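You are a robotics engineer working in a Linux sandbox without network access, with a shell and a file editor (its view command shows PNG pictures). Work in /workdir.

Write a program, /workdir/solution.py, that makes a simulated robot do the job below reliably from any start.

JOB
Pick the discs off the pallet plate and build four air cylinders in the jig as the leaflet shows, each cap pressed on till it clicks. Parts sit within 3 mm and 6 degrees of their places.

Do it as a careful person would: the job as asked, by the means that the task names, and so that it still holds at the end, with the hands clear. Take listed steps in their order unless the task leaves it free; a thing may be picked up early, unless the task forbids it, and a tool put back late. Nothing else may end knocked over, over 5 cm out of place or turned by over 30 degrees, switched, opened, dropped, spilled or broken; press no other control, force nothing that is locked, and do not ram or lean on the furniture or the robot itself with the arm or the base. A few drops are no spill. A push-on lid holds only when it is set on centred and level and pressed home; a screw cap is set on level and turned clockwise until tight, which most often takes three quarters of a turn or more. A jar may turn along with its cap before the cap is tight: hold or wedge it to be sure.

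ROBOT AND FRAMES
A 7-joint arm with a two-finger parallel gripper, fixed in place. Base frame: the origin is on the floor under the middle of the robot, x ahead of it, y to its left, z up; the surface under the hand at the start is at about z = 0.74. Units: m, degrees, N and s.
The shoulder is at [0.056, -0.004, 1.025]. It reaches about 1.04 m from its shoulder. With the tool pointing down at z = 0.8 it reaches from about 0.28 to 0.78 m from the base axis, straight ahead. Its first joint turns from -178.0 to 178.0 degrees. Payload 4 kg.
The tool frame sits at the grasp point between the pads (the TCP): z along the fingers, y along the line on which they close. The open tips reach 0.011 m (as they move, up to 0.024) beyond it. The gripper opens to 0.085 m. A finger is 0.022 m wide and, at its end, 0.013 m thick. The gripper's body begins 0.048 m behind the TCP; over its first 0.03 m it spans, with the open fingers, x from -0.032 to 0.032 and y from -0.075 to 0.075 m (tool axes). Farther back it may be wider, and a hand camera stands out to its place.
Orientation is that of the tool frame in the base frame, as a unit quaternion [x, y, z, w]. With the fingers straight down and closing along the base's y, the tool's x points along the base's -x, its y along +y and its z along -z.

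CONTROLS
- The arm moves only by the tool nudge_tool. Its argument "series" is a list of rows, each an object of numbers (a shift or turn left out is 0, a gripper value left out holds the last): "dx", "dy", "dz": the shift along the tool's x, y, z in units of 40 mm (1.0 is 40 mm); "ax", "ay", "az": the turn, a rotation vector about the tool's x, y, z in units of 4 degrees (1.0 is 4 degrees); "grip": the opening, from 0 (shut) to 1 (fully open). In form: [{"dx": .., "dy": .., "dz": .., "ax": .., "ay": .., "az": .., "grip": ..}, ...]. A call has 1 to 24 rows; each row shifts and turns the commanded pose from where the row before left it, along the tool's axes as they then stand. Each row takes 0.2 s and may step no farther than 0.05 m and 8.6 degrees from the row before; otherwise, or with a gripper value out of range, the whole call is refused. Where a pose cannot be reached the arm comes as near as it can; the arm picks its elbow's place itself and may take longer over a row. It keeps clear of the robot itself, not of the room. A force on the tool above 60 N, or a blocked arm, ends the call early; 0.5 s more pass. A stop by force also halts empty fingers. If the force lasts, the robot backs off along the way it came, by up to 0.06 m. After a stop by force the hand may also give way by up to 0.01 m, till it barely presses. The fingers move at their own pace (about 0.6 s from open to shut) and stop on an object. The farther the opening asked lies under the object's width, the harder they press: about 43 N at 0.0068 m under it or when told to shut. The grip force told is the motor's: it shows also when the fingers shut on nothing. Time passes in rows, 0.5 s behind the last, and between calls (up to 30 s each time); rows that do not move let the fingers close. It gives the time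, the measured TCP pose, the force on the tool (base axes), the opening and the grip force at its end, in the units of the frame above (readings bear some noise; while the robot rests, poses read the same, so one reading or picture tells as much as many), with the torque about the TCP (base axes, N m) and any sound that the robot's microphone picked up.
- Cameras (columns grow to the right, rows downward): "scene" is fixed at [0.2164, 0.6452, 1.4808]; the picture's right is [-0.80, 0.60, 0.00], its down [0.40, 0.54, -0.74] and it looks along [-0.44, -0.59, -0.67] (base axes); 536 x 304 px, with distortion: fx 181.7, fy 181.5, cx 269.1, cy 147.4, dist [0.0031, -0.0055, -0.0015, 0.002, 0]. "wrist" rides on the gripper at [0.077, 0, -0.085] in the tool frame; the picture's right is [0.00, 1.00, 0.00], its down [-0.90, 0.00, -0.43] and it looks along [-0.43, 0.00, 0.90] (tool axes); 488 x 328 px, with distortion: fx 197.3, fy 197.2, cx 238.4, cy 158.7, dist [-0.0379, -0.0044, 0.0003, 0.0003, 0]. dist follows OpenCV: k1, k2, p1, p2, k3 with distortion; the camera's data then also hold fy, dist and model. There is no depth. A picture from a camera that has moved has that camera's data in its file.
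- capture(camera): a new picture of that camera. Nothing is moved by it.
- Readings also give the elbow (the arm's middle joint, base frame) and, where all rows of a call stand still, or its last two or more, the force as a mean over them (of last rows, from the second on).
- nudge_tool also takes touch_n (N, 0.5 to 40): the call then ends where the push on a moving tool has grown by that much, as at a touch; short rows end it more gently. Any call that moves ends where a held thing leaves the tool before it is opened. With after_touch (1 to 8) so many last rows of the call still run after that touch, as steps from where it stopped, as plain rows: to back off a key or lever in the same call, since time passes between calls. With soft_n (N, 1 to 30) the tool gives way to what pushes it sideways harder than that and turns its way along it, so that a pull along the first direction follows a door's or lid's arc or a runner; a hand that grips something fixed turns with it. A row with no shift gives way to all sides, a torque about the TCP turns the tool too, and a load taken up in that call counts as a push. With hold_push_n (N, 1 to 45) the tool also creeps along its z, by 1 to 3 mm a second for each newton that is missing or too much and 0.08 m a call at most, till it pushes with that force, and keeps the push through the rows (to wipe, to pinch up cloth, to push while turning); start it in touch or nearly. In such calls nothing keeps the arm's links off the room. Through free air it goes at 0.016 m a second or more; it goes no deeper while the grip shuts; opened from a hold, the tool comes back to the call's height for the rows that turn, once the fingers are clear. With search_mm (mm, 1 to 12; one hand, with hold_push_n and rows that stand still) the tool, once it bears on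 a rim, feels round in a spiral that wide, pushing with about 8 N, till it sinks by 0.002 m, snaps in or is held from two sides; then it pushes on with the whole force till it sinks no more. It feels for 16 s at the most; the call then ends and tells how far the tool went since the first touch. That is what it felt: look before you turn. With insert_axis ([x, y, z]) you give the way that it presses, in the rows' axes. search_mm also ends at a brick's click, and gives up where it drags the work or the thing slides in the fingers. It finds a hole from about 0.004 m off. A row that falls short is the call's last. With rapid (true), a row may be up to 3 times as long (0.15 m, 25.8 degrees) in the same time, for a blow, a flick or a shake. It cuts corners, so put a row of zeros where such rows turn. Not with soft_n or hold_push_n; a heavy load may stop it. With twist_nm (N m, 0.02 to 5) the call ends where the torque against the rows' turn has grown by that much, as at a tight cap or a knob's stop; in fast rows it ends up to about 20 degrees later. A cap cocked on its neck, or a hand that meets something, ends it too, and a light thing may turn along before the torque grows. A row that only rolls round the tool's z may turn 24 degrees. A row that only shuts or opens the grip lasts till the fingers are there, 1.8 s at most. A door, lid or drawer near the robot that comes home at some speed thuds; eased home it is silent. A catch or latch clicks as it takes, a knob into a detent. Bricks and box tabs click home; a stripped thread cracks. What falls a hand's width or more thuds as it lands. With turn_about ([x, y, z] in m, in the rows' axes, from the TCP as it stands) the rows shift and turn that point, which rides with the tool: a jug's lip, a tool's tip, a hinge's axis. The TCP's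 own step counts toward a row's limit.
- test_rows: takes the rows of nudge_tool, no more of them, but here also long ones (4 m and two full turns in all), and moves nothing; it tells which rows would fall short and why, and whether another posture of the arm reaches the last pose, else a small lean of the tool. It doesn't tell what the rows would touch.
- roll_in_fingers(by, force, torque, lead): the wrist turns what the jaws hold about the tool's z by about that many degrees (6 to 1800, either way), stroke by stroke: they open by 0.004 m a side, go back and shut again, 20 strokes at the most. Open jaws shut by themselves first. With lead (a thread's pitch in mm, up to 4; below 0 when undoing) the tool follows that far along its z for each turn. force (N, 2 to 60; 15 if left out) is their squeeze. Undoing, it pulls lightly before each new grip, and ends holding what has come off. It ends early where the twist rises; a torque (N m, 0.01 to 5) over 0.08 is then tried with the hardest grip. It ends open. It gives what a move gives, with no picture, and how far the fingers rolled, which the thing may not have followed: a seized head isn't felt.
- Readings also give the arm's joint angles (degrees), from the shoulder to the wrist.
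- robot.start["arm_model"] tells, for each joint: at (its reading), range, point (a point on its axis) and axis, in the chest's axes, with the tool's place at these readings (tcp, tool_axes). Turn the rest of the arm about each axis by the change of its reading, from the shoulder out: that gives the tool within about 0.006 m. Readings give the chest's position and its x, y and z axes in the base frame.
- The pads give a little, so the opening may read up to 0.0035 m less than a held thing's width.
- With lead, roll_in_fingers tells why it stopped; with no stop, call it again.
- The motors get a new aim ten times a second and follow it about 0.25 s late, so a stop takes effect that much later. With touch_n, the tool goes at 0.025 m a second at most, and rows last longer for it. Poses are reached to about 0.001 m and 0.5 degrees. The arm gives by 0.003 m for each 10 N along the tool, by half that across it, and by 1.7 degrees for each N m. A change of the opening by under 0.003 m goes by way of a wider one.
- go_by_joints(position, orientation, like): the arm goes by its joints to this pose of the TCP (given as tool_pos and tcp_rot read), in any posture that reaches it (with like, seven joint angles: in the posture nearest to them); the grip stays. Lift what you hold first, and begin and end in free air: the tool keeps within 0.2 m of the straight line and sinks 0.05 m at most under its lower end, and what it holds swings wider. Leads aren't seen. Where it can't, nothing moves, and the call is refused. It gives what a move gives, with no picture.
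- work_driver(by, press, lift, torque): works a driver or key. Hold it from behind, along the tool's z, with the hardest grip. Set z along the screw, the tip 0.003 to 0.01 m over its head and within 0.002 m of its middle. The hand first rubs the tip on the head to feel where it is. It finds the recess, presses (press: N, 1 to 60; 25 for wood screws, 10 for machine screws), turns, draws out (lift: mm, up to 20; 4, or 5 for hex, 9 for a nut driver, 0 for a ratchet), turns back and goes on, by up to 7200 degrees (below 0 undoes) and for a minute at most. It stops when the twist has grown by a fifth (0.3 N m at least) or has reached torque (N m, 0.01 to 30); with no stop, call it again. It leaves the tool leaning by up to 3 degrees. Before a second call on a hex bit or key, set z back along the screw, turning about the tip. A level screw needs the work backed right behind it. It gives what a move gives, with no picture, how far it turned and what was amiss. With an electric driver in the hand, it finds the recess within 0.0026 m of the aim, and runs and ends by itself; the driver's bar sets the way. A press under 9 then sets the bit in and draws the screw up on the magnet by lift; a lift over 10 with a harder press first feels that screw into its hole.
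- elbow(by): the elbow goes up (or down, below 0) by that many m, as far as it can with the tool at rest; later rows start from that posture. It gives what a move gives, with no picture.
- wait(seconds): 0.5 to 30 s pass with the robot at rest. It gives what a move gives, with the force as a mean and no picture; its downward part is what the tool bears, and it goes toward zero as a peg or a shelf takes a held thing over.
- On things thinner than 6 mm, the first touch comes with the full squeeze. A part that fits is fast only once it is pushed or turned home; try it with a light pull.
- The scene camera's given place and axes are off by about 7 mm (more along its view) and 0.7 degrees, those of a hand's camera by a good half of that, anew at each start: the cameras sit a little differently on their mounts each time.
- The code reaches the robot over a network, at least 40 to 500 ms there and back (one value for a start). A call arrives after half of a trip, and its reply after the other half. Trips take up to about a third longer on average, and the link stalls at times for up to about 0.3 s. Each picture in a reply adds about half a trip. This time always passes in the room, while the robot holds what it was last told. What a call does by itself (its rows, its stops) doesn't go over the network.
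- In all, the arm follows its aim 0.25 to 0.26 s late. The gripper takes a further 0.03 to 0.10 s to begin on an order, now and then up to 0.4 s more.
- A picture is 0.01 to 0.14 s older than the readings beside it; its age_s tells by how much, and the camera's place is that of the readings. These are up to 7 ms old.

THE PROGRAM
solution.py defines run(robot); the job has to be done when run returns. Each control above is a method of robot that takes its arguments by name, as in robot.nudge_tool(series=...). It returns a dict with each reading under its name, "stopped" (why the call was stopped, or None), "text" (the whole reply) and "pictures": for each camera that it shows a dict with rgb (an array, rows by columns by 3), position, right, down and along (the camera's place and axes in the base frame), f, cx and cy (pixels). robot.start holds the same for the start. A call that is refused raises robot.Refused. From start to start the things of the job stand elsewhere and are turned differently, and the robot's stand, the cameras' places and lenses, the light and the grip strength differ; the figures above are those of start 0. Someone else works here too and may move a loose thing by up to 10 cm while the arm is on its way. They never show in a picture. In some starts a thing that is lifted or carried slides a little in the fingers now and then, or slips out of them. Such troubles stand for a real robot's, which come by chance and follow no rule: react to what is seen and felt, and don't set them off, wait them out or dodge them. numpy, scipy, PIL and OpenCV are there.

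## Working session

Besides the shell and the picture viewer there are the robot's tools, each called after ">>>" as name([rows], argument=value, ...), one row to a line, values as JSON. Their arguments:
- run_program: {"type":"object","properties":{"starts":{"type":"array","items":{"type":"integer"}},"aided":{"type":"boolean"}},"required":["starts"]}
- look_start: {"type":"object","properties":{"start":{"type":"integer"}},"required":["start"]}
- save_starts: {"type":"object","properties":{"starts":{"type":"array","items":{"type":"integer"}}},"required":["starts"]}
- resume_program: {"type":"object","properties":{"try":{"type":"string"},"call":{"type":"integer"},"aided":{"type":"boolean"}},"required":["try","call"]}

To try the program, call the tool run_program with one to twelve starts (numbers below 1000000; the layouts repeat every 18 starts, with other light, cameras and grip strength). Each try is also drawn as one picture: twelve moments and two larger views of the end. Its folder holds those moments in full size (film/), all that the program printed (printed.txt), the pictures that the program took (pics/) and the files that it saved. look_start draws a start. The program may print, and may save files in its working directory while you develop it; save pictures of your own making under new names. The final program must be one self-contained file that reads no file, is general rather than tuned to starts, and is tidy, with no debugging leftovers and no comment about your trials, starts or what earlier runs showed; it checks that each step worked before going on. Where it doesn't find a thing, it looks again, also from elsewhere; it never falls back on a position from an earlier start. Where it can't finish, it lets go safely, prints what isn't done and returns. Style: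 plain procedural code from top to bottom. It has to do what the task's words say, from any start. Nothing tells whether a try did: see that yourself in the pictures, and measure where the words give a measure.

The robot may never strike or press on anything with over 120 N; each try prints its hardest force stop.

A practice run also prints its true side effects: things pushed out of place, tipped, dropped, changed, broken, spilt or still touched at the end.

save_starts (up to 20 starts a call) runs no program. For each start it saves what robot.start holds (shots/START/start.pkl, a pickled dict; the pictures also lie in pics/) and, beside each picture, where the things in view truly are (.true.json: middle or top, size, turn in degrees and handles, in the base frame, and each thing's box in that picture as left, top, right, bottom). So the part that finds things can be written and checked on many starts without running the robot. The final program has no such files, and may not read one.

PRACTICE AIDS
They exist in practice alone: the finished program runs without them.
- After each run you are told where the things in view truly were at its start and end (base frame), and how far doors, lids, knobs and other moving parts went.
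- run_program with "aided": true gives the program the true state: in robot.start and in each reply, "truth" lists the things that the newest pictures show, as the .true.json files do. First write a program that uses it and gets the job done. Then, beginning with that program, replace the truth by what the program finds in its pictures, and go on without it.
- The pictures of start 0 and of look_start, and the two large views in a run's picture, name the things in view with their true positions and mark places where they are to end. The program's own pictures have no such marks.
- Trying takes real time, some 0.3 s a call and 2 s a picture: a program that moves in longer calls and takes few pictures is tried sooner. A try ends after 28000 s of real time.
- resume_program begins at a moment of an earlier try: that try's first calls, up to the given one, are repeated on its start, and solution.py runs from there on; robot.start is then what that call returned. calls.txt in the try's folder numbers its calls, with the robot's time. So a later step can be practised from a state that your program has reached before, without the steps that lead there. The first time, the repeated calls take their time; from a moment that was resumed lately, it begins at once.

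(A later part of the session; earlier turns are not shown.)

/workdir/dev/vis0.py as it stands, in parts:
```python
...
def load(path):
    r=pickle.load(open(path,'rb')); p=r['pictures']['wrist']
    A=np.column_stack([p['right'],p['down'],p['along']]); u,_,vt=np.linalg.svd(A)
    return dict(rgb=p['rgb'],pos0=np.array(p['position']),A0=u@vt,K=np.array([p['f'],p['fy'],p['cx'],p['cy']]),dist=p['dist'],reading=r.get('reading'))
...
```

```bash
cd /workdir && ls && ls dev runs && cat dev/p1.py && cat dev/collect1.py
```

```text
dev
pics
runs
shots
solution.py
start0
v
dev:
base.py
base2.py
collect1.py
p1.py
sheet.py
t1.py
t2.py
vis0.py

runs:
002_start1
003_start5
004_start5
005_start2
006_start2
007_start2
008_start2
009_start2
010_start2
011_start2
012_start12
012_start8
"""Build four air cylinders in the jig: discs, then pistons, then springs, then caps."""
import cv2
import numpy as np
from scipy.optimize import least_squares
from scipy.spatial.transform import Rotation

TABLE = 0.74
UP = np.array([0.0, 0.0, 1.0])
SHOULDER = np.array([0.06, 0.0, 1.025])
UPPER_ARM, FOREARM, HAND = 0.421, 0.314, 0.31
FULL_OPENING = 0.085
HOME = np.array([0.48, 0.0, 1.05])
HOME_JOINTS = [0, 15, 0, 85, 0, 80, -90]

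arm = {}
world = {}
rng = np.random.default_rng(0)


class Trouble(Exception):
    """A step went otherwise than planned."""


# ---------------------------------------------------------------- geometry

def unit(v):
    return v / np.maximum(np.linalg.norm(v, axis=-1, keepdims=True), 1e-12)


def dot(a, b):
    return np.einsum('...i,...i->...', a, b)


def wrap(degrees):
    return (degrees + 180) % 360 - 180


def angle_between(a, b):
    return np.degrees(np.arccos(np.clip(dot(a, b), -1, 1)))


def grid(*values):
    """All combinations of the values, one per row."""
    return np.stack(np.meshgrid(*values, indexing='ij'), -1).reshape(-1, len(values)).astype(float)


def placed(points, poses):
    """Points of a fixture in the base frame, for poses (x, y, yaw)."""
    x, y, yaw = np.asarray(poses, float).T[..., None]
    u, v, z = np.asarray(points, float).T
    c, s = np.cos(np.radians(yaw)), np.sin(np.radians(yaw))
    return np.stack([x + c * u - s * v, y + s * u + c * v, z + 0 * x], -1)


def tool_rotation(yaw, lean=0.0):
    """Fingers down and closing level, the camera toward yaw; a positive lean lifts the camera."""
    yaw, lean = np.radians(np.broadcast_arrays(yaw, lean))
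    x = np.stack([np.cos(yaw) * np.cos(lean), np.sin(yaw) * np.cos(lean), np.sin(lean)], -1)
    y = np.stack([np.sin(yaw), -np.cos(yaw), 0 * yaw], -1)
    return np.stack([x, y, np.cross(x, y)], -1)


def tip_depth(opening):
    """How far the fingertips reach beyond the TCP."""
    return np.sqrt(0.057 ** 2 - (opening / 2 - 0.006) ** 2) - 0.0327


def strain(pos, rot):
    """How awkward a pose is for the arm: 0 when easy, 1 and more when out of its range."""
    along = rot[..., 2]
    wrist = pos - HAND * along - SHOULDER
    span = np.linalg.norm(wrist, axis=-1)
    outward = unit(wrist * [1, 1, 0])
    corner = (span ** 2 + FOREARM ** 2 - UPPER_ARM ** 2) / (2 * span * FOREARM)
    slope = np.arcsin(wrist[..., 2] / span) - np.arccos(np.clip(corner, -1, 1))
    forearm = outward * np.cos(slope)[..., None] + UP * np.sin(slope)[..., None]
    hinge = unit(np.cross(forearm, along))
    bend = angle_between(forearm, along)
    twist = angle_between(hinge, np.cross(UP, outward))
    roll = angle_between(hinge, -rot[..., 1])
    roll = np.where(twist > 120, 180 - roll, roll)
    return np.max([0 * span, (span - 0.64) / 0.065, (0.30 - span) / 0.045, (bend - 95) / 15,
                   (roll - 115) / 45, (25 - bend) / 35, (np.minimum(twist, 180 - twist) - 60) / 60], 0)


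def path(pos0, rot0, pos1, rot1, step=0.04):
    """Poses along a straight line; the tool turns the way round that the last joint allows."""
    flip = Rotation.from_rotvec([np.pi, 0, 0])
    ends = []
    for pos, rot in ((pos0, rot0), (pos1, rot1)):
        swing = unit(np.cross(-UP, rot[:, 2])) * angle_between(-UP, rot[:, 2])
        side = Rotation.from_rotvec(-swing, degrees=True).apply(rot[:, 0])
        bearing = np.degrees(np.arctan2(pos[1], pos[0] - SHOULDER[0]))
        yaw = bearing + wrap(np.degrees(np.arctan2(side[1], side[0])) - bearing)
        ends.append(np.r_[pos, swing, yaw])
    change = ends[1] - ends[0]
    turn = np.linalg.norm(change[3:6]) + abs(change[6])
    count = int(np.ceil(max(np.linalg.norm(change[:3]) / step, turn / 8.2, 1)))
    poses = np.linspace(ends[0], ends[1], count + 1)
    rots = (Rotation.from_rotvec(poses[:, 3:6], degrees=True)
            * Rotation.from_rotvec(poses[:, 6:] * UP, degrees=True) * flip)
    return poses[:, :3], rots.as_matrix()


# ---------------------------------------------------------------- arm and gripper

def note(reply):
    arm['pos'] = np.array(reply['tool_pos'], float)
    arm['rot'] = Rotation.from_quat(reply['tcp_rot']).as_matrix()
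    arm['opening'] = reply['grip_width']
    arm['squeeze'] = reply['grip_force']
    arm['heard'] += [line for line in reply['text'].split('\n') if line.startswith('heard')]
    return reply


def move(robot, pos, rot=None, step=0.04, touch=None):
    """Go straight to a pose; with touch (N), stop at a contact and return whether there was one."""
    start, pos = arm['aim'], np.array(pos, float)
    rot = arm['aim_rot'] if rot is None else rot
    points, rots = path(start, arm['aim_rot'], pos, rot, step)
    shifts = np.einsum('nji,nj->ni', rots[:-1], np.diff(points, axis=0)) / 0.04
    turns = Rotation.from_matrix(rots[:-1].transpose(0, 2, 1) @ rots[1:]).as_rotvec(degrees=True) / 4
    rows = [dict(zip(('dx', 'dy', 'dz', 'ax', 'ay', 'az'), row)) for row in np.c_[shifts, turns].tolist()]
    options = {'touch_n': touch} if touch else {}
    for first in range(0, len(rows), 24):
        stopped = note(robot.nudge_tool(series=rows[first:first + 24], **options))['stopped']
        if stopped:
            break
    if stopped and touch and 'as much as was asked' in stopped:
        way = unit(pos - start)
        arm['aim'] = start + way * dot(arm['pos'] - start, way)
        return True
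    if stopped or np.linalg.norm(arm['pos'] - pos) > 0.012:
        arm['aim'], arm['aim_rot'] = arm['pos'], arm['rot']
        raise Trouble(stopped or 'the arm fell short of its aim')
    arm['aim'], arm['aim_rot'] = pos, rot
    return False


def grip(robot, opening):
    note(robot.nudge_tool(series=[{'grip': float(np.clip(opening / FULL_OPENING, 0, 1))}]))


def go_home(robot):
    """Go by the joints to a high pose with the elbow up, which also fixes the commanded pose."""
    rot = tool_rotation(-90)
    note(robot.go_by_joints(position=HOME.tolist(), like=HOME_JOINTS,
                            orientation=Rotation.from_matrix(rot).as_quat().tolist()))
    arm['aim'], arm['aim_rot'] = HOME, rot


# ---------------------------------------------------------------- hand camera

def camera_axes(picture):
    return Rotation.from_matrix(np.column_stack([picture[k] for k in ('right', 'down', 'along')])).as_matrix()


def set_up_camera(start):
    """Take the camera's nominal mount from the start's readings."""
    picture = start['pictures']['wrist']
    axes = camera_axes(picture)
    arm['mount_pos'] = axes.T @ (picture['position'] - arm['pos'])
    arm['mount_rot'] = arm['rot'].T @ axes
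    arm['mount_error'] = np.zeros(6)


def capture(robot):
    note(robot.wait(seconds=0.5))
    picture = robot.capture(camera='wrist')['pictures']['wrist']
    return make_view(picture, arm['pos'], arm['opening'])

import pickle
def make_view(picture, pos, opening):
    return dict(picture=picture, pos=pos, opening=opening)
def vp(target, dist, yaws):
    c = grid(yaws, [0, 15, 30, 45])
    rot = tool_rotation(c[:, 0], c[:, 1])
    pos = target - rot @ (arm['mount_rot'] @ (arm['mount_pos'] + [0, 0, dist]))
    cost = 3 * strain(pos, rot) + c[:, 1] / 30 + abs(wrap(c[:, 0] - yaws[0])) / 90
    k = cost.argmin()
    return pos[k], rot[k]
def run(robot):
    arm['heard'] = []
    note(robot.start); set_up_camera(robot.start)
    out = dict(start={k: v for k, v in robot.start.items() if k != 'truth'})
    go_home(robot)
    out['home'] = capture(robot)
    T = robot.start['truth']; T = T['things'] if isinstance(T, dict) else T
    D = np.array([t['centre'] for t in T if t['name'] == 'cylinder disc'])
    J = np.r_[D[:, :2].min(0) - [0.009, 0.187], 0.76]; out['J'] = J
    out['cal'] = []
    for yaw, dist in [(-90, 0.27), (-130, 0.19), (-40, 0.19), (40, 0.19), (130, 0.19), (90, 0.27)]:
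        move(robot, *vp(J, dist, [yaw])); out['cal'].append(capture(robot))
    out['survey'] = []
    for dx, dy in [(0, 0.28), (-0.08, 0.1), (-0.08, -0.08), (-0.08, -0.25), (-0.08, -0.42), (0.2, -0.42), (0.2, -0.3), (0.1, -0.25), (0.08, -0.08), (0.08, 0.1)]:
        try:
            move(robot, *vp(J + [dx, dy, -0.02], 0.29, [90, 60, 30, 0] if dx > 0.15 else [90, 60, 120])); out['survey'].append(capture(robot))
        except Trouble as e: print('trouble', dx, dy, e)
        print(dx, dy, arm['pos'], ((arm['pos'] - arm['aim']) * 1000).round(1), robot.wait(seconds=0.5)['joint angles'])
    pickle.dump(out, open('data.pkl', 'wb'))
```

```bash
cd /workdir && cat dev/vis0.py dev/t2.py dev/sheet.py; head -c 5000 v/log.txt
```

```text
import numpy as np, cv2, pickle
from scipy.spatial.transform import Rotation as Rot
from scipy.optimize import least_squares
def load(path):
    r=pickle.load(open(path,'rb')); p=r['pictures']['wrist']
    A=np.column_stack([p['right'],p['down'],p['along']]); u,_,vt=np.linalg.svd(A)
    return dict(rgb=p['rgb'],pos0=np.array(p['position']),A0=u@vt,K=np.array([p['f'],p['fy'],p['cx'],p['cy']]),dist=p['dist'],reading=r.get('reading'))
def cam(v,c): return v['pos0']+v['A0']@c[:3], v['A0']@Rot.from_rotvec(c[3:6]).as_matrix()
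def project(v,P,c=np.zeros(6)):
    pos,A=cam(v,c); Q=(P-pos)@A
    x,y=Q[...,0]/Q[...,2],Q[...,1]/Q[...,2]; k1,k2,p1,p2,k3=v['dist']; r=x*x+y*y
    K=v['K'].copy()
    if len(c)>6: K=K+np.array([c[6],c[6],c[7],c[8]]); k1=k1+c[9]
    s=1+r*(k1+r*(k2+r*k3))
    return np.stack([K[0]*(x*s+2*p1*x*y+p2*(r+2*x*x))+K[2],K[1]*(y*s+p1*(r+2*y*y)+2*p2*x*y)+K[3]],-1)
def ortho(v,C,half,res,c=np.zeros(6)):
    g=np.arange(-half,half+res/2,res); P=np.stack(np.broadcast_arrays(C[0]+g[:,None],C[1]+g[None,:],C[2]),-1)
    uv=project(v,P,c).astype(np.float32)
    return cv2.remap(v['rgb'],uv[...,0],uv[...,1],cv2.INTER_CUBIC)
import sys; sys.path.insert(0,'dev')
from vis0 import *
np.set_printoptions(suppress=True,linewidth=150)
for mode in ['cam','tool']:
  for nc in [6,10]:
    V=[load(f'runs/004_start5/j{k}.pkl') for k in [2,0,1,3,4,8,9,10,11,12]]
    if mode=='tool':
        for v in V:
            R=Rot.from_quat(v['reading']['tcp_rot']).as_matrix(); v['pos0']=v['reading']['tool_pos']+R@[0.077,0,-0.085]
    C=np.array([0.5,0.02,0.765])
    F=np.array([[0.39+r*0.0005,-0.09+c*0.0005,z] for r,c,z in [(88,200,.765),(88,350,.765),(236,200,.765),(236,350,.765),(52,112,.76),(52,332,.76)]])
    c=np.zeros(nc)
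    for it in range(4):
        obs=[]
        for j,f in enumerate(F):
            g=lambda v,h:cv2.cvtColor(ortho(v,f,h,0.00025,c),cv2.COLOR_RGB2GRAY) if j<4 else ortho(v,f,h,0.00025,c)[...,0].astype(np.float32)-ortho(v,f,h,0.00025,c)[...,2]
            T=g(V[0],0.0055)
            for i,v in enumerate(V):
                m=cv2.matchTemplate(g(v,0.0055+0.006),T,cv2.TM_CCOEFF_NORMED)
                a,b=np.unravel_index(m.argmax(),m.shape)
                if m.max()<0.7 or min(a,b)==0 or max(a,b)==48: continue
                da=(m[a+1,b]-m[a-1,b])/2/(2*m[a,b]-m[a+1,b]-m[a-1,b]); db=(m[a,b+1]-m[a,b-1])/2/(2*m[a,b]-m[a,b+1]-m[a,b-1])
                obs.append((i,j,project(v,f+np.array([a+da-24,b+db-24,0])*0.00025,c)))
        def res(x):
            return np.concatenate([project(V[i],x[nc:].reshape(-1,3)[j],x[:nc])-uv for i,j,uv in obs])
        s=least_squares(res,np.r_[c,F.ravel()],loss='soft_l1',f_scale=0.3,x_scale='jac'); c=s.x[:nc];F=s.x[nc:].reshape(-1,3)
    r=s.fun.reshape(-1,2)
    print(mode,nc,len(obs),'rms',np.sqrt((r**2).mean()).round(3),'t mm',(c[:3]*1000).round(2),'deg',np.degrees(c[3:6]).round(2),c[6:].round(3)); 
    print((np.sqrt(np.diag(np.linalg.inv(s.jac.T@s.jac)))[:6]*np.sqrt((r**2).mean())*[1e3,1e3,1e3,57,57,57]).round(2))
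    print(F.round(4).tolist())
    print([np.mean([r[k] for k,o in enumerate(obs) if o[0]==i],0).round(2).tolist() for i in range(len(V))])
import sys,pickle,cv2,numpy as np
def sheet(d,names,out,cols=2,sc=2,crop=None):
    I=[]
    for n in names:
        im=pickle.load(open(f'{d}/{n}.pkl','rb'))['pictures']['wrist']['rgb'][...,::-1] if not n.endswith('png') else cv2.imread(f'{d}/{n}')
        if crop: im=im[crop[1]:crop[3],crop[0]:crop[2]]
        im=cv2.resize(im,None,fx=sc,fy=sc,interpolation=cv2.INTER_CUBIC); cv2.putText(im,n,(5,20),0,0.6,(0,255,255),2); I.append(im)
    while len(I)%cols: I.append(I[0]*0)
    cv2.imwrite(out,np.vstack([np.hstack(I[i:i+cols]) for i in range(0,len(I),cols)]))
if __name__=='__main__':
    crop=[int(x) for x in sys.argv[5].split(',')] if len(sys.argv)>5 else None
    sheet(sys.argv[1],sys.argv[2].split(','),'v/x.png',int(sys.argv[3]),float(sys.argv[4]),crop)
0 [0.348, -0.2966, 1.058] [0.0, 1.0, 0.0, 0.0] (328, 488, 3) 197.3 [0.2164 0.6452 1.4808] [-0.0, 0.0002, 1.0249] [-45.9, 14.6, 0.1, 87.2, 0.0, 78.2, -134.0]
1 [0.4398, -0.1338, 1.0614] [0.0, 1.0, 0.0, 0.0] (328, 488, 3) 197.3 [ 0.0548 -0.6453  1.3218] [-0.0001, 0.0, 1.0248] [-0.8, 13.2, 24.1, 89.4, -5.5, 78.6, -154.6]
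2 [0.5099, -0.1878, 0.9866] [0.0, 1.0, 0.0, 0.0] (328, 488, 3) 197.3 [ 0.0512 -0.4952  1.4799] [0.0002, -0.0001, 1.0248] [1.6, 30.0, 39.6, 83.4, -19.4, 73.5, -140.4]
3 [0.3302, 0.2628, 1.0517] [0.0, 1.0, 0.0, 0.0] (328, 488, 3) 197.3 [ 0.4011 -0.644   1.321 ] [0.0001, 0.0001, 1.0248] [39.9, 10.1, -5.0, 94.4, 0.9, 75.6, 135.0]
4 [0.4555, 0.0629, 1.0344] [0.0, 1.0, 0.0, 0.0] (328, 488, 3) 197.3 [ 0.0543 -0.6444  1.3223] [-0.0, 0.0001, 1.0248] [-34.7, 25.3, -64.2, 91.5, 23.2, 77.9, 147.7]
5 [0.5333, -0.1038, 0.987] [0.0, 1.0, 0.0, 0.0] (328, 488, 3) 197.3 [0.052  0.6439 1.4812] [0.0, -0.0, 1.0249] [14.4, 30.5, 43.7, 84.0, -21.4, 74.0, -148.9]
6 [0.4361, -0.1457, 1.0749] [0.0, 1.0, 0.0, 0.0] (328, 488, 3) 197.3 [0.0498 0.4937 1.3212] [0.0001, -0.0001, 1.0247] [-3.2, 12.9, 23.4, 87.2, -5.2, 80.9, -153.1]
7 [0.4188, 0.1896, 1.0746] [0.001, 1.0, 0.0, 0.0] (328, 488, 3) 197.3 [0.0513 0.6427 1.3229] [-0.0001, -0.0001, 1.0248] [2.9, 16.0, -33.3, 85.2, 8.8, 81.4, 143.4]
8 [0.5356, -0.0926, 0.9965] [0.0, 1.0, 0.0, 0.0] (328, 488, 3) 197.3 [ 0.0574 -0.6491  1.323 ] [0.0, -0.0001, 1.0248] [14.3, 29.4, 41.1, 82.9, -19.5, 75.0, -151.8]
9 [0.2322, 0.397, 1.0562] [0.001, 1.0, 0.0, 0.0] (328, 488, 3) 197.3 [ 0.0569 -0.498   1.3225] [0.0, -0.0001, 1.025] [65.0, 17.2, -2.0, 84.0, 0.6, 78.7, 113.0]
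10 [0.4638, -0.1191, 1.0391] [0.0, 1.0, 0.0, 0.0] (328, 488, 3) 197.3 [ 0.2223 -0.4945  1.3208] [0.0001, -0.0001, 1.0247] [20.1, 20.3, 51.6, 90.0, -16.1, 77.6, -146.7]
11 [0.3955, 0.3136, 1.0088] [0.0, 1.0, 0.0, 0.0] (328, 488, 3) 197.3 [ 0.2208 -0.4942  1.3208] [-0.0, 0.0002, 1.025] [37.3, 22.7, -8.3, 85.2, 3.3, 72.3, 134.1]
12 [0.4755, -0.0263, 1.0754] [0.001, 1.0, 0.0, 0.001] (328, 488, 3) 197.3 [ 0.4045 -0.6454  1.4813] [-0.0001, -0.0001, 1.0249] [125.8, -42.9, 82.9, 85.8, 43.0, 97.8, 141.8]
13 [0.4814, 0.1395, 1.0291] [0.001, 1.0, 0.0, 0.0] (328, 488, 3) 197.3 [ 0.398  -0.6459  1.4796] [-0.0001, -0.0, 1.0247] [-14.3, 27.4, -50.9, 84.5, 21.5, 78.2, 142.1]
14 [0.4434, -0.2739, 1.0673] [0.0, 1.0, 0.0, 0.0] (328, 488, 3) 197.3 [0.0538 0.4967 1.4799] [0.0, -0.0001, 1.0248] [-19.2, 22.9, 25.9, 75.4, -9.9, 83.9, -135.6]
15 [0.4006, 0.3305, 1.0031] [0.0, 1.0, 0.0, 0.0] (328, 488, 3) 197.3 [ 0.4037 -0.4961  1.4802] [-0.0001, -0.0001, 1.0248] [38.7, 24.9, -8.0, 82.8, 3.5, 72.5, 132.9]
16 [0.322, 0.3282, 1.0525] [0.0, 1.0, 0.0, 0.0] (328, 488, 3) 197.3 [ 0.0544 -0.6451  1.4816] [0.0, -0.0, 1.0247] [49.6, 15.7, -2.2, 86.8, 0.6, 77.5, 128.1]
17 [0.4167, 0.1944, 1.056] [0.0, 1.0, 0.0, 0.0] (328, 488, 3) 197.3 [ 0.0537 -0.6437  1.3228] [-0.0, 0.0002, 1.0248] [2.0, 17.0, -35.6, 88.0, 10.0, 78.2, 141.5]
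--- 0
   ('cylinder cap', (0.404, -0.23, 0.744)) [0.04, 0.04, 0.008] 95.0 0 [0.74, 0.748]
   ('cylinder cap', (0.583, -0.305, 0.752)) [0.04, 0.04, 0.008] -87.0 0 [0.748, 0.756]
   ('cylinder cap', (0.651, -0.447, 0.744)) [0.04, 0.04, 0.008] 175.0 0 [0.74, 0.748]
   ('cylinder cap', (0.661, -0.214, 0.75)) [0.04, 0.04, 0.008] -103.0 27 [0.735, 0.764]
   ('cylinder disc', (0.509, 0.157, 0.798)) [0.04, 0.04, 0.025] -90.0 0 [0.786, 0.811]
   ('cylinder disc', (0.509, 0.283, 0.798)) [0.04, 0.04, 0.025] -90.0 0 [0.786, 0.811]
   ('cylinder disc', (0.571, 0.157, 0.797)) [0.04, 0.04, 0.022] -90.0 0 [0.786, 0.808]
   ('cylinder disc', (0.571, 0.283, 0.798)) [0.04, 0.04, 0.025] -90.0 0 [0.786, 0.811]
   ('return spring', (0.541, -0.437, 0.745)) [0.015, 0.015, 0.011] -75.0 0 [0.74, 0.751]
   ('return spring', (0.603, -0.15, 0.745)) [0.015, 0.015, 0.011] 177.0 0 [0.74, 0.751]
   ('rod piston', (0.38, -0.377, 0.755)) [0.029, 0.029, 0.031] -112.0 0 [0.74, 0.771]
   ('rod piston', (0.465, -0.28, 0.763)) [0.029, 0.029, 0.031] 112.0 0 [0.748, 0.779]
   ('rod piston', (0.51, -0.366, 0.763)) [0.029, 0.029, 0.031] -151.0 0 [0.748, 0.779]
   ('rod piston', (0.527, -0.301, 0.763)) [0.029, 0.029, 0.031] -59.0 0 [0.748, 0.779]
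--- 1
   ('cylinder cap', (0.519, -0.33, 0.744)) [0.04, 0.04, 0.008] -168.0 0 [0.74, 0.748]
   ('cylinder cap', (0.688, -0.137, 0.752)) [0.04, 0.04, 0.008] 114.0 0 [0.748, 0.756]
   ('cylinder cap', (0.765, -0.293, 0.749)) [0.04, 0.04, 0.008] -33.0 20 [0.735, 0.762]
   ('cylinder cap', (0.773, -0.041, 0.744)) [0.04, 0.04, 0.008] -32.0 0 [0.74, 0.748]
   ('cylinder disc', (0.609, 0.207, 0.798)) [0.04, 0.04, 0.025] -90.0 0 [0.786, 0.811]
   ('cylinder disc', (0.609, 0.333, 0.798)) [0.04, 0.04, 0.025] -90.0 0 [0.786, 0.811]
   ('cylinder disc', (0.671, 0.207, 0.797)) [0.04, 0.04, 0.022] -90.0 0 [0.786, 0.808]
   ('cylinder disc', (0.671, 0.333, 0.798)) [0.04, 0.04, 0.025] -90.0 0 [0.786, 0.811]
   ('return spring', (0.453, -0.021, 0.745)) [0.015, 0.015, 0.011] 167.0 0 [0.74, 0.751]
   ('return spring', (0.58, -0.219, 0.753)) [0.015, 0.015
```

```bash
cd /workdir && python3 -c "
import pickle,cv2,numpy as np
d=pickle.load(open('runs/012_start12/data.pkl','rb'))
print(d.keys(), d['start'].keys(), d['home']['picture'].keys(), d['J'])
I=[v['picture']['rgb'][...,::-1] for v in [d['home']]+d['cal']+d['survey']]
while len(I)%3: I.append(I[0]*0)
cv2.imwrite('v/x.png',np.vstack([np.hstack(I[i:i+3]) for i in range(0,len(I),3)]))
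print({k:v for k,v in d['home']['picture'].items() if k!='rgb'})
print(d['start']['pictures'].keys())
"; cat shots/12/pics/*wrist*.true.json | head -c 1500; ls shots/12 shots/12/pics
```

```text
dict_keys(['start', 'home', 'J', 'cal', 'survey']) dict_keys(['stopped', 'text', 'time_s', 'tool_pos', 'tcp_rot', 'ft_force', 'torque', 'grip_width', 'grip_force', 'joint angles', 'elbow', 'chest position', 'chest axes', 'pictures', 'arm_model']) dict_keys(['position', 'right', 'down', 'along', 'f', 'cx', 'cy', 'fy', 'dist', 'model', 'age_s', 'rgb']) [0.6  0.02 0.76]
{'position': array([ 0.482 , -0.0772,  1.1344]), 'right': array([-1.    , -0.005 , -0.0033]), 'down': array([-0.006 ,  0.904 ,  0.4275]), 'along': array([ 8.000e-04,  4.276e-01, -9.040e-01]), 'f': 197.3, 'cx': 238.4, 'cy': 158.7, 'fy': 197.2, 'dist': array([-0.0379, -0.0044,  0.0003,  0.0003,  0.    ]), 'model': 'radial', 'age_s': 0.041}
dict_keys(['scene', 'wrist'])
{"time_s": 0.0, "things": [{"name": "cylinder disc", "centre": [0.609, 0.333, 0.798], "size": [0.04, 0.04, 0.025], "yaw": -90.0, "tilt": 0, "foot_top_z": [0.786, 0.811], "box": [392, 163, 418, 184]}, {"name": "rod piston", "centre": [0.898, -0.261, 0.755], "size": [0.029, 0.029, 0.031], "yaw": 93.0, "tilt": 0, "foot_top_z": [0.74, 0.771], "box": [156, 246, 167, 258]}, {"name": "return spring", "centre": [0.74, 0.099, 0.745], "size": [0.015, 0.015, 0.011], "yaw": 64.0, "tilt": 0, "foot_top_z": [0.74, 0.751], "box": [283, 204, 289, 212]}, {"name": "cylinder disc", "centre": [0.671, 0.207, 0.797], "size": [0.04, 0.04, 0.022], "yaw": -90.0, "tilt": 0, "foot_top_z": [0.786, 0.808], "box": [331, 187, 352, 207]}, {"name": "rod piston", "centre": [0.545, -0.323, 0.76], "size": [0.029, 0.029, 0.031], "yaw": -17.0, "tilt": 33, "foot_top_z": [0.738, 0.783], "box":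 [95, 136, 112, 149]}, {"name": "cylinder disc", "centre": [0.671, 0.333, 0.798], "size": [0.04, 0.04, 0.025], "yaw": -90.0, "tilt": 0, "foot_top_z": [0.786, 0.811], "box": [383, 187, 408, 207]}, {"name": "rod piston", "centre": [0.613, -0.225, 0.763], "size": [0.029, 0.029, 0.031], "yaw": 145.0, "tilt": 0, "foot_top_z": [0.748, 0.779], "box": [147, 161, 160, 174]}, {"name": "cylinder disc", "centre": [0.609, 0.207, 0.798], "size": [0.04, 0.04, 0.025], "yaw": -90.0, "tilt": 0, "foot_top_z": [0.786, 0.811], "box": [336, 163, 360, 185]}, {"name": "rod piston", "centre": [0.594, -0.111, 0.755], "size": [0.029, 0.029, 0.031], "yaw"shots/12:
pics
start.pkl

shots/12/pics:
000_scene.json
000_scene.png
000_scene.true.json
000_wrist.json
000_wrist.png
000_wrist.true.json
```

View /workdir/v/x.png

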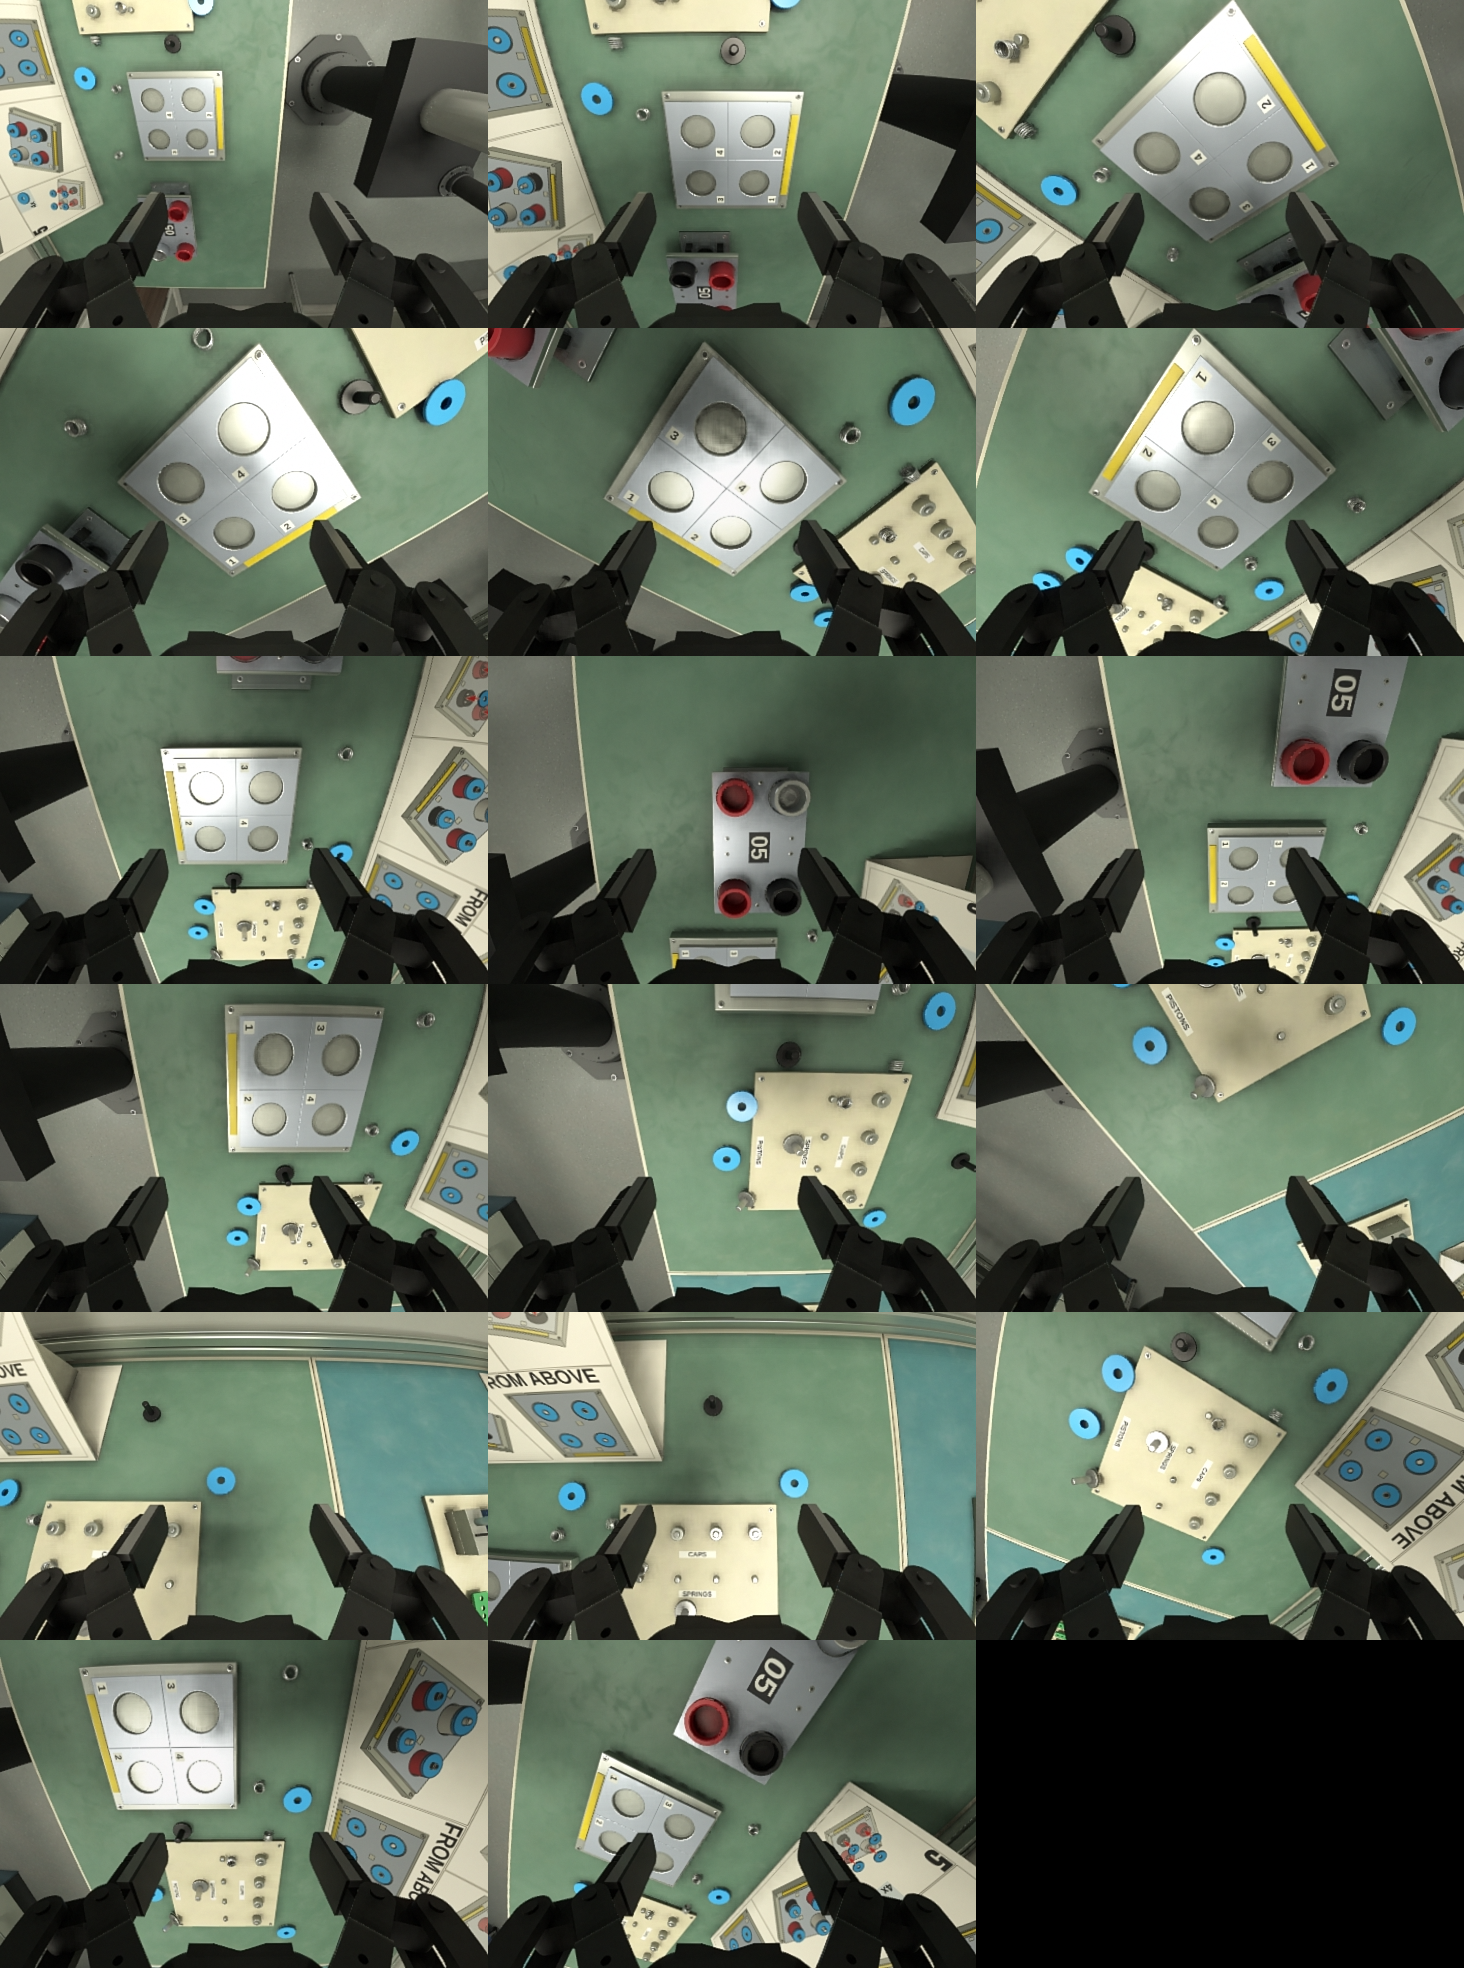

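```bash
cd /workdir && cut -c1-220 runs/011_start2/printed.txt | tail -60; python3 -c "
import json,glob
for s in (0,8,12,14):
    t=json.load(open(f'shots/{s}/pics/000_scene.true.json'))
    print(s,[ (x['name'],x['centre'],x['size'],x['yaw'],x['tilt'],x['foot_top_z']) for x in t['things'] if x['name'] not in ('cylinder disc','rod piston') and (s==14 or s==8 or x['name'] not in('cylinder cap','return spring'))], [k for k in t if k!='things'])
"
python3 -c "
import cv2,numpy as np
I=[cv2.resize(cv2.imread(f'/workdir/shots/{s}/pics/000_scene.png'),None,fx=1.4,fy=1.4) for s in (3,8,13,14)]
cv2.imwrite('/workdir/v/x.png',np.vstack([np.hstack(I[:2]),np.hstack(I[2:])]))"
```

```text
joints 3.5 [0.4496, -0.0002, 1.0] err [-0.4 -0.2  0. ] F [0.4, 0.6, -0.3] w 0.085 0.1  []
[2.5, 13.7, 3.5, 99.6, -1.0, 66.6, -88.5]
disc 18.5 [0.4627, 0.1073, 0.7891] err [ 0.2 -0.2  0. ] F [-0.2, -0.3, 0.2] w 0.0394 29.6 stopped in row 8: the force on the tool changed by as much a []
first 37.6 [0.6481, -0.0648, 0.788] err [ 0.1  0.2 -0.3] F [-0.4, -0.2, -0.2] w 0.0096 17.5  []
grip 45.9 [0.6484, -0.0657, 0.7874] err [ 0.4 -0.7 -0.9] F [-0.1, -0.4, 0.8] w 0.0101 24.0  []
piston 54.6 [0.462, 0.1075, 0.8082] err [-0.5  0.   0. ] F [-0.4, 0.6, 1.0] w 0.0099 24.5 stopped in row 15: the force on the tool changed by as much  []
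first 65.0 [0.4563, -0.1805, 0.7766] err [0.3 0.5 0.3] F [0.5, -0.1, 0.0] w 0.0155 18.7  []
grip 73.0 [0.4554, -0.1798, 0.7768] err [-0.6  1.2  0.5] F [-0.3, 0.0, -0.7] w 0.0152 26.8  []
spring 81.4 [0.461, 0.1065, 0.8051] err [-1.  -0.9  0. ] F [-0.7, -0.2, 0.3] w 0.0152 26.6 stopped in row 11: the force on the tool changed by as much  []
open 83.0 [0.4616, 0.1076, 0.8051] err [-0.4  0.2  0. ] F [0.1, 0.0, 0.2] w 0.0299 0.2  []
first 95.6 [0.6256, -0.3579, 0.7653] err [-1.4  0.1  0.2] F [0.1, -0.1, 0.2] w 0.04 13.5  []
grip 104.9 [0.6274, -0.3588, 0.7656] err [ 0.4 -0.8  0.5] F [0.2, 0.0, -0.4] w 0.0401 35.3  []
cap 116.0 [0.4617, 0.1063, 0.8099] err [-0.3 -1.1  0. ] F [-0.9, 1.3, 1.0] w 0.0401 35.0 stopped in row 8: the force on the tool changed by as much a []
open 117.5 [0.4618, 0.1064, 0.8101] err [-0.2 -1.   0.2] F [0.6, -0.1, -0.3] w 0.0554 0.1  []
press touch 124.7 [0.4627, 0.1063, 0.8101] err [ 0.7 -1.1  0. ] F [0.1, -0.5, -0.3] w 0.0162 0.1 stopped in row 8: the force on the tool changed by as much a ['heard: snap']
press 125.6 [0.4614, 0.1066, 0.8094] err [-0.6 -0.8  0.5] F [0.0, -0.9, 0.3] w 0.0162 0.1  []
press 126.6 [0.4617, 0.1073, 0.8092] err [-0.3 -0.1  1.5] F [0.6, -0.5, 3.1] w 0.0162 0.0  []
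press 127.5 [0.4618, 0.1074, 0.8092] err [-0.2  0.   2.7] F [-1.7, -1.0, 3.9] w 0.0162 0.1  []
press 128.5 [0.462, 0.1075, 0.8092] err [0.  0.1 3.9] F [-1.5, -0.9, 7.5] w 0.0162 0.1  []
press 129.5 [0.4621, 0.1075, 0.8091] err [0.1 0.1 5. ] F [-1.6, 0.8, 7.8] w 0.0162 0.1  []
press 130.5 [0.4622, 0.1074, 0.8092] err [0.2 0.  6.3] F [-3.3, -2.1, 14.1] w 0.0162 0.4  []
press 131.5 [0.462, 0.1073, 0.8092] err [ 0.  -0.1  7.5] F [-2.8, -0.5, 14.8] w 0.0162 0.2  []
press 132.4 [0.4622, 0.1072, 0.8092] err [ 0.2 -0.2  8.7] F [-3.7, 0.7, 17.1] w 0.0167 0.7  []
press 133.4 [0.4624, 0.1072, 0.8091] err [ 0.4 -0.2  9.8] F [-3.9, -0.1, 19.5] w 0.0167 1.3  []
press 134.4 [0.4625, 0.1072, 0.8091] err [ 0.5 -0.2 11. ] F [-4.8, -2.0, 21.9] w 0.0167 1.5  []
press 135.4 [0.4623, 0.1072, 0.8091] err [ 0.3 -0.2 12.2] F [-5.9, -1.5, 25.6] w 0.0153 7.6  []
press 136.4 [0.4624, 0.1071, 0.8091] err [ 0.4 -0.3 13.4] F [-7.2, -0.7, 28.7] w 0.0153 7.6  []
press 137.3 [0.4623, 0.1071, 0.809] err [ 0.3 -0.3 14.5] F [-6.5, -2.5, 29.5] w 0.0153 8.1  []
press 138.3 [0.4623, 0.1071, 0.809] err [ 0.3 -0.3 15.7] F [-5.7, -2.0, 32.6] w 0.0153 7.7  []
!! 139.5 [0.4617, 0.1069, 0.8253] err [-0.3 -0.5  0. ] F [0.7, 1.4, 0.5] w 0.0159 0.0 stopped in row 1: the held thing left the tool; the commande []
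0 [] ['time_s']
8 [('return spring', [0.765, 0.039, 0.745], [0.015, 0.015, 0.011], 154.0, 0, [0.74, 0.751]), ('return spring', [0.569, -0.192, 0.745], [0.015, 0.015, 0.011], -74.0, 0, [0.74, 0.751]), ('return spring', [0.865, -0.255, 0.745], [0.015, 0.015, 0.011], 137.0, 0, [0.74, 0.751]), ('cylinder cap', [0.772, -0.035, 0.744], [0.04, 0.04, 0.008], 84.0, 0, [0.74, 0.748]), ('cylinder cap', [0.729, -0.22, 0.752], [0.04, 0.04, 0.008], 172.0, 0, [0.748, 0.756]), ('cylinder cap', [0.787, 0.032, 0.747], [0.04, 0.04, 0.008], 69.0, 14, [0.738, 0.757]), ('cylinder cap', [0.612, -0.314, 0.752], [0.04, 0.04, 0.008], 166.0, 0, [0.748, 0.756]), ('pallet plate', [0.69, 0.22, 0.767], [0.115, 0.185, 0.044], 0.0, 0, [0.745, 0.789])] ['time_s']
12 [] ['time_s']
14 [('return spring', [0.757, 0.056, 0.745], [0.015, 0.015, 0.011], 145.0, 0, [0.74, 0.751]), ('return spring', [0.71, 0.058, 0.745], [0.015, 0.015, 0.011], 160.0, 0, [0.74, 0.751]), ('return spring', [0.636, -0.183, 0.753], [0.015, 0.015, 0.011], -127.0, 0, [0.748, 0.759]), ('cylinder cap', [0.575, -0.102, 0.744], [0.04, 0.04, 0.008], 36.0, 0, [0.74, 0.748]), ('cylinder cap', [0.75, -0.362, 0.748], [0.04, 0.04, 0.008], -80.0, 19, [0.737, 0.759]), ('cylinder cap', [0.658, -0.24, 0.752], [0.04, 0.04, 0.008], 90.0, 0, [0.748, 0.756]), ('cylinder cap', [0.64, -0.015, 0.761], [0.04, 0.04, 0.008], -122.0, 4, [0.755, 0.767])] ['time_s']
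```

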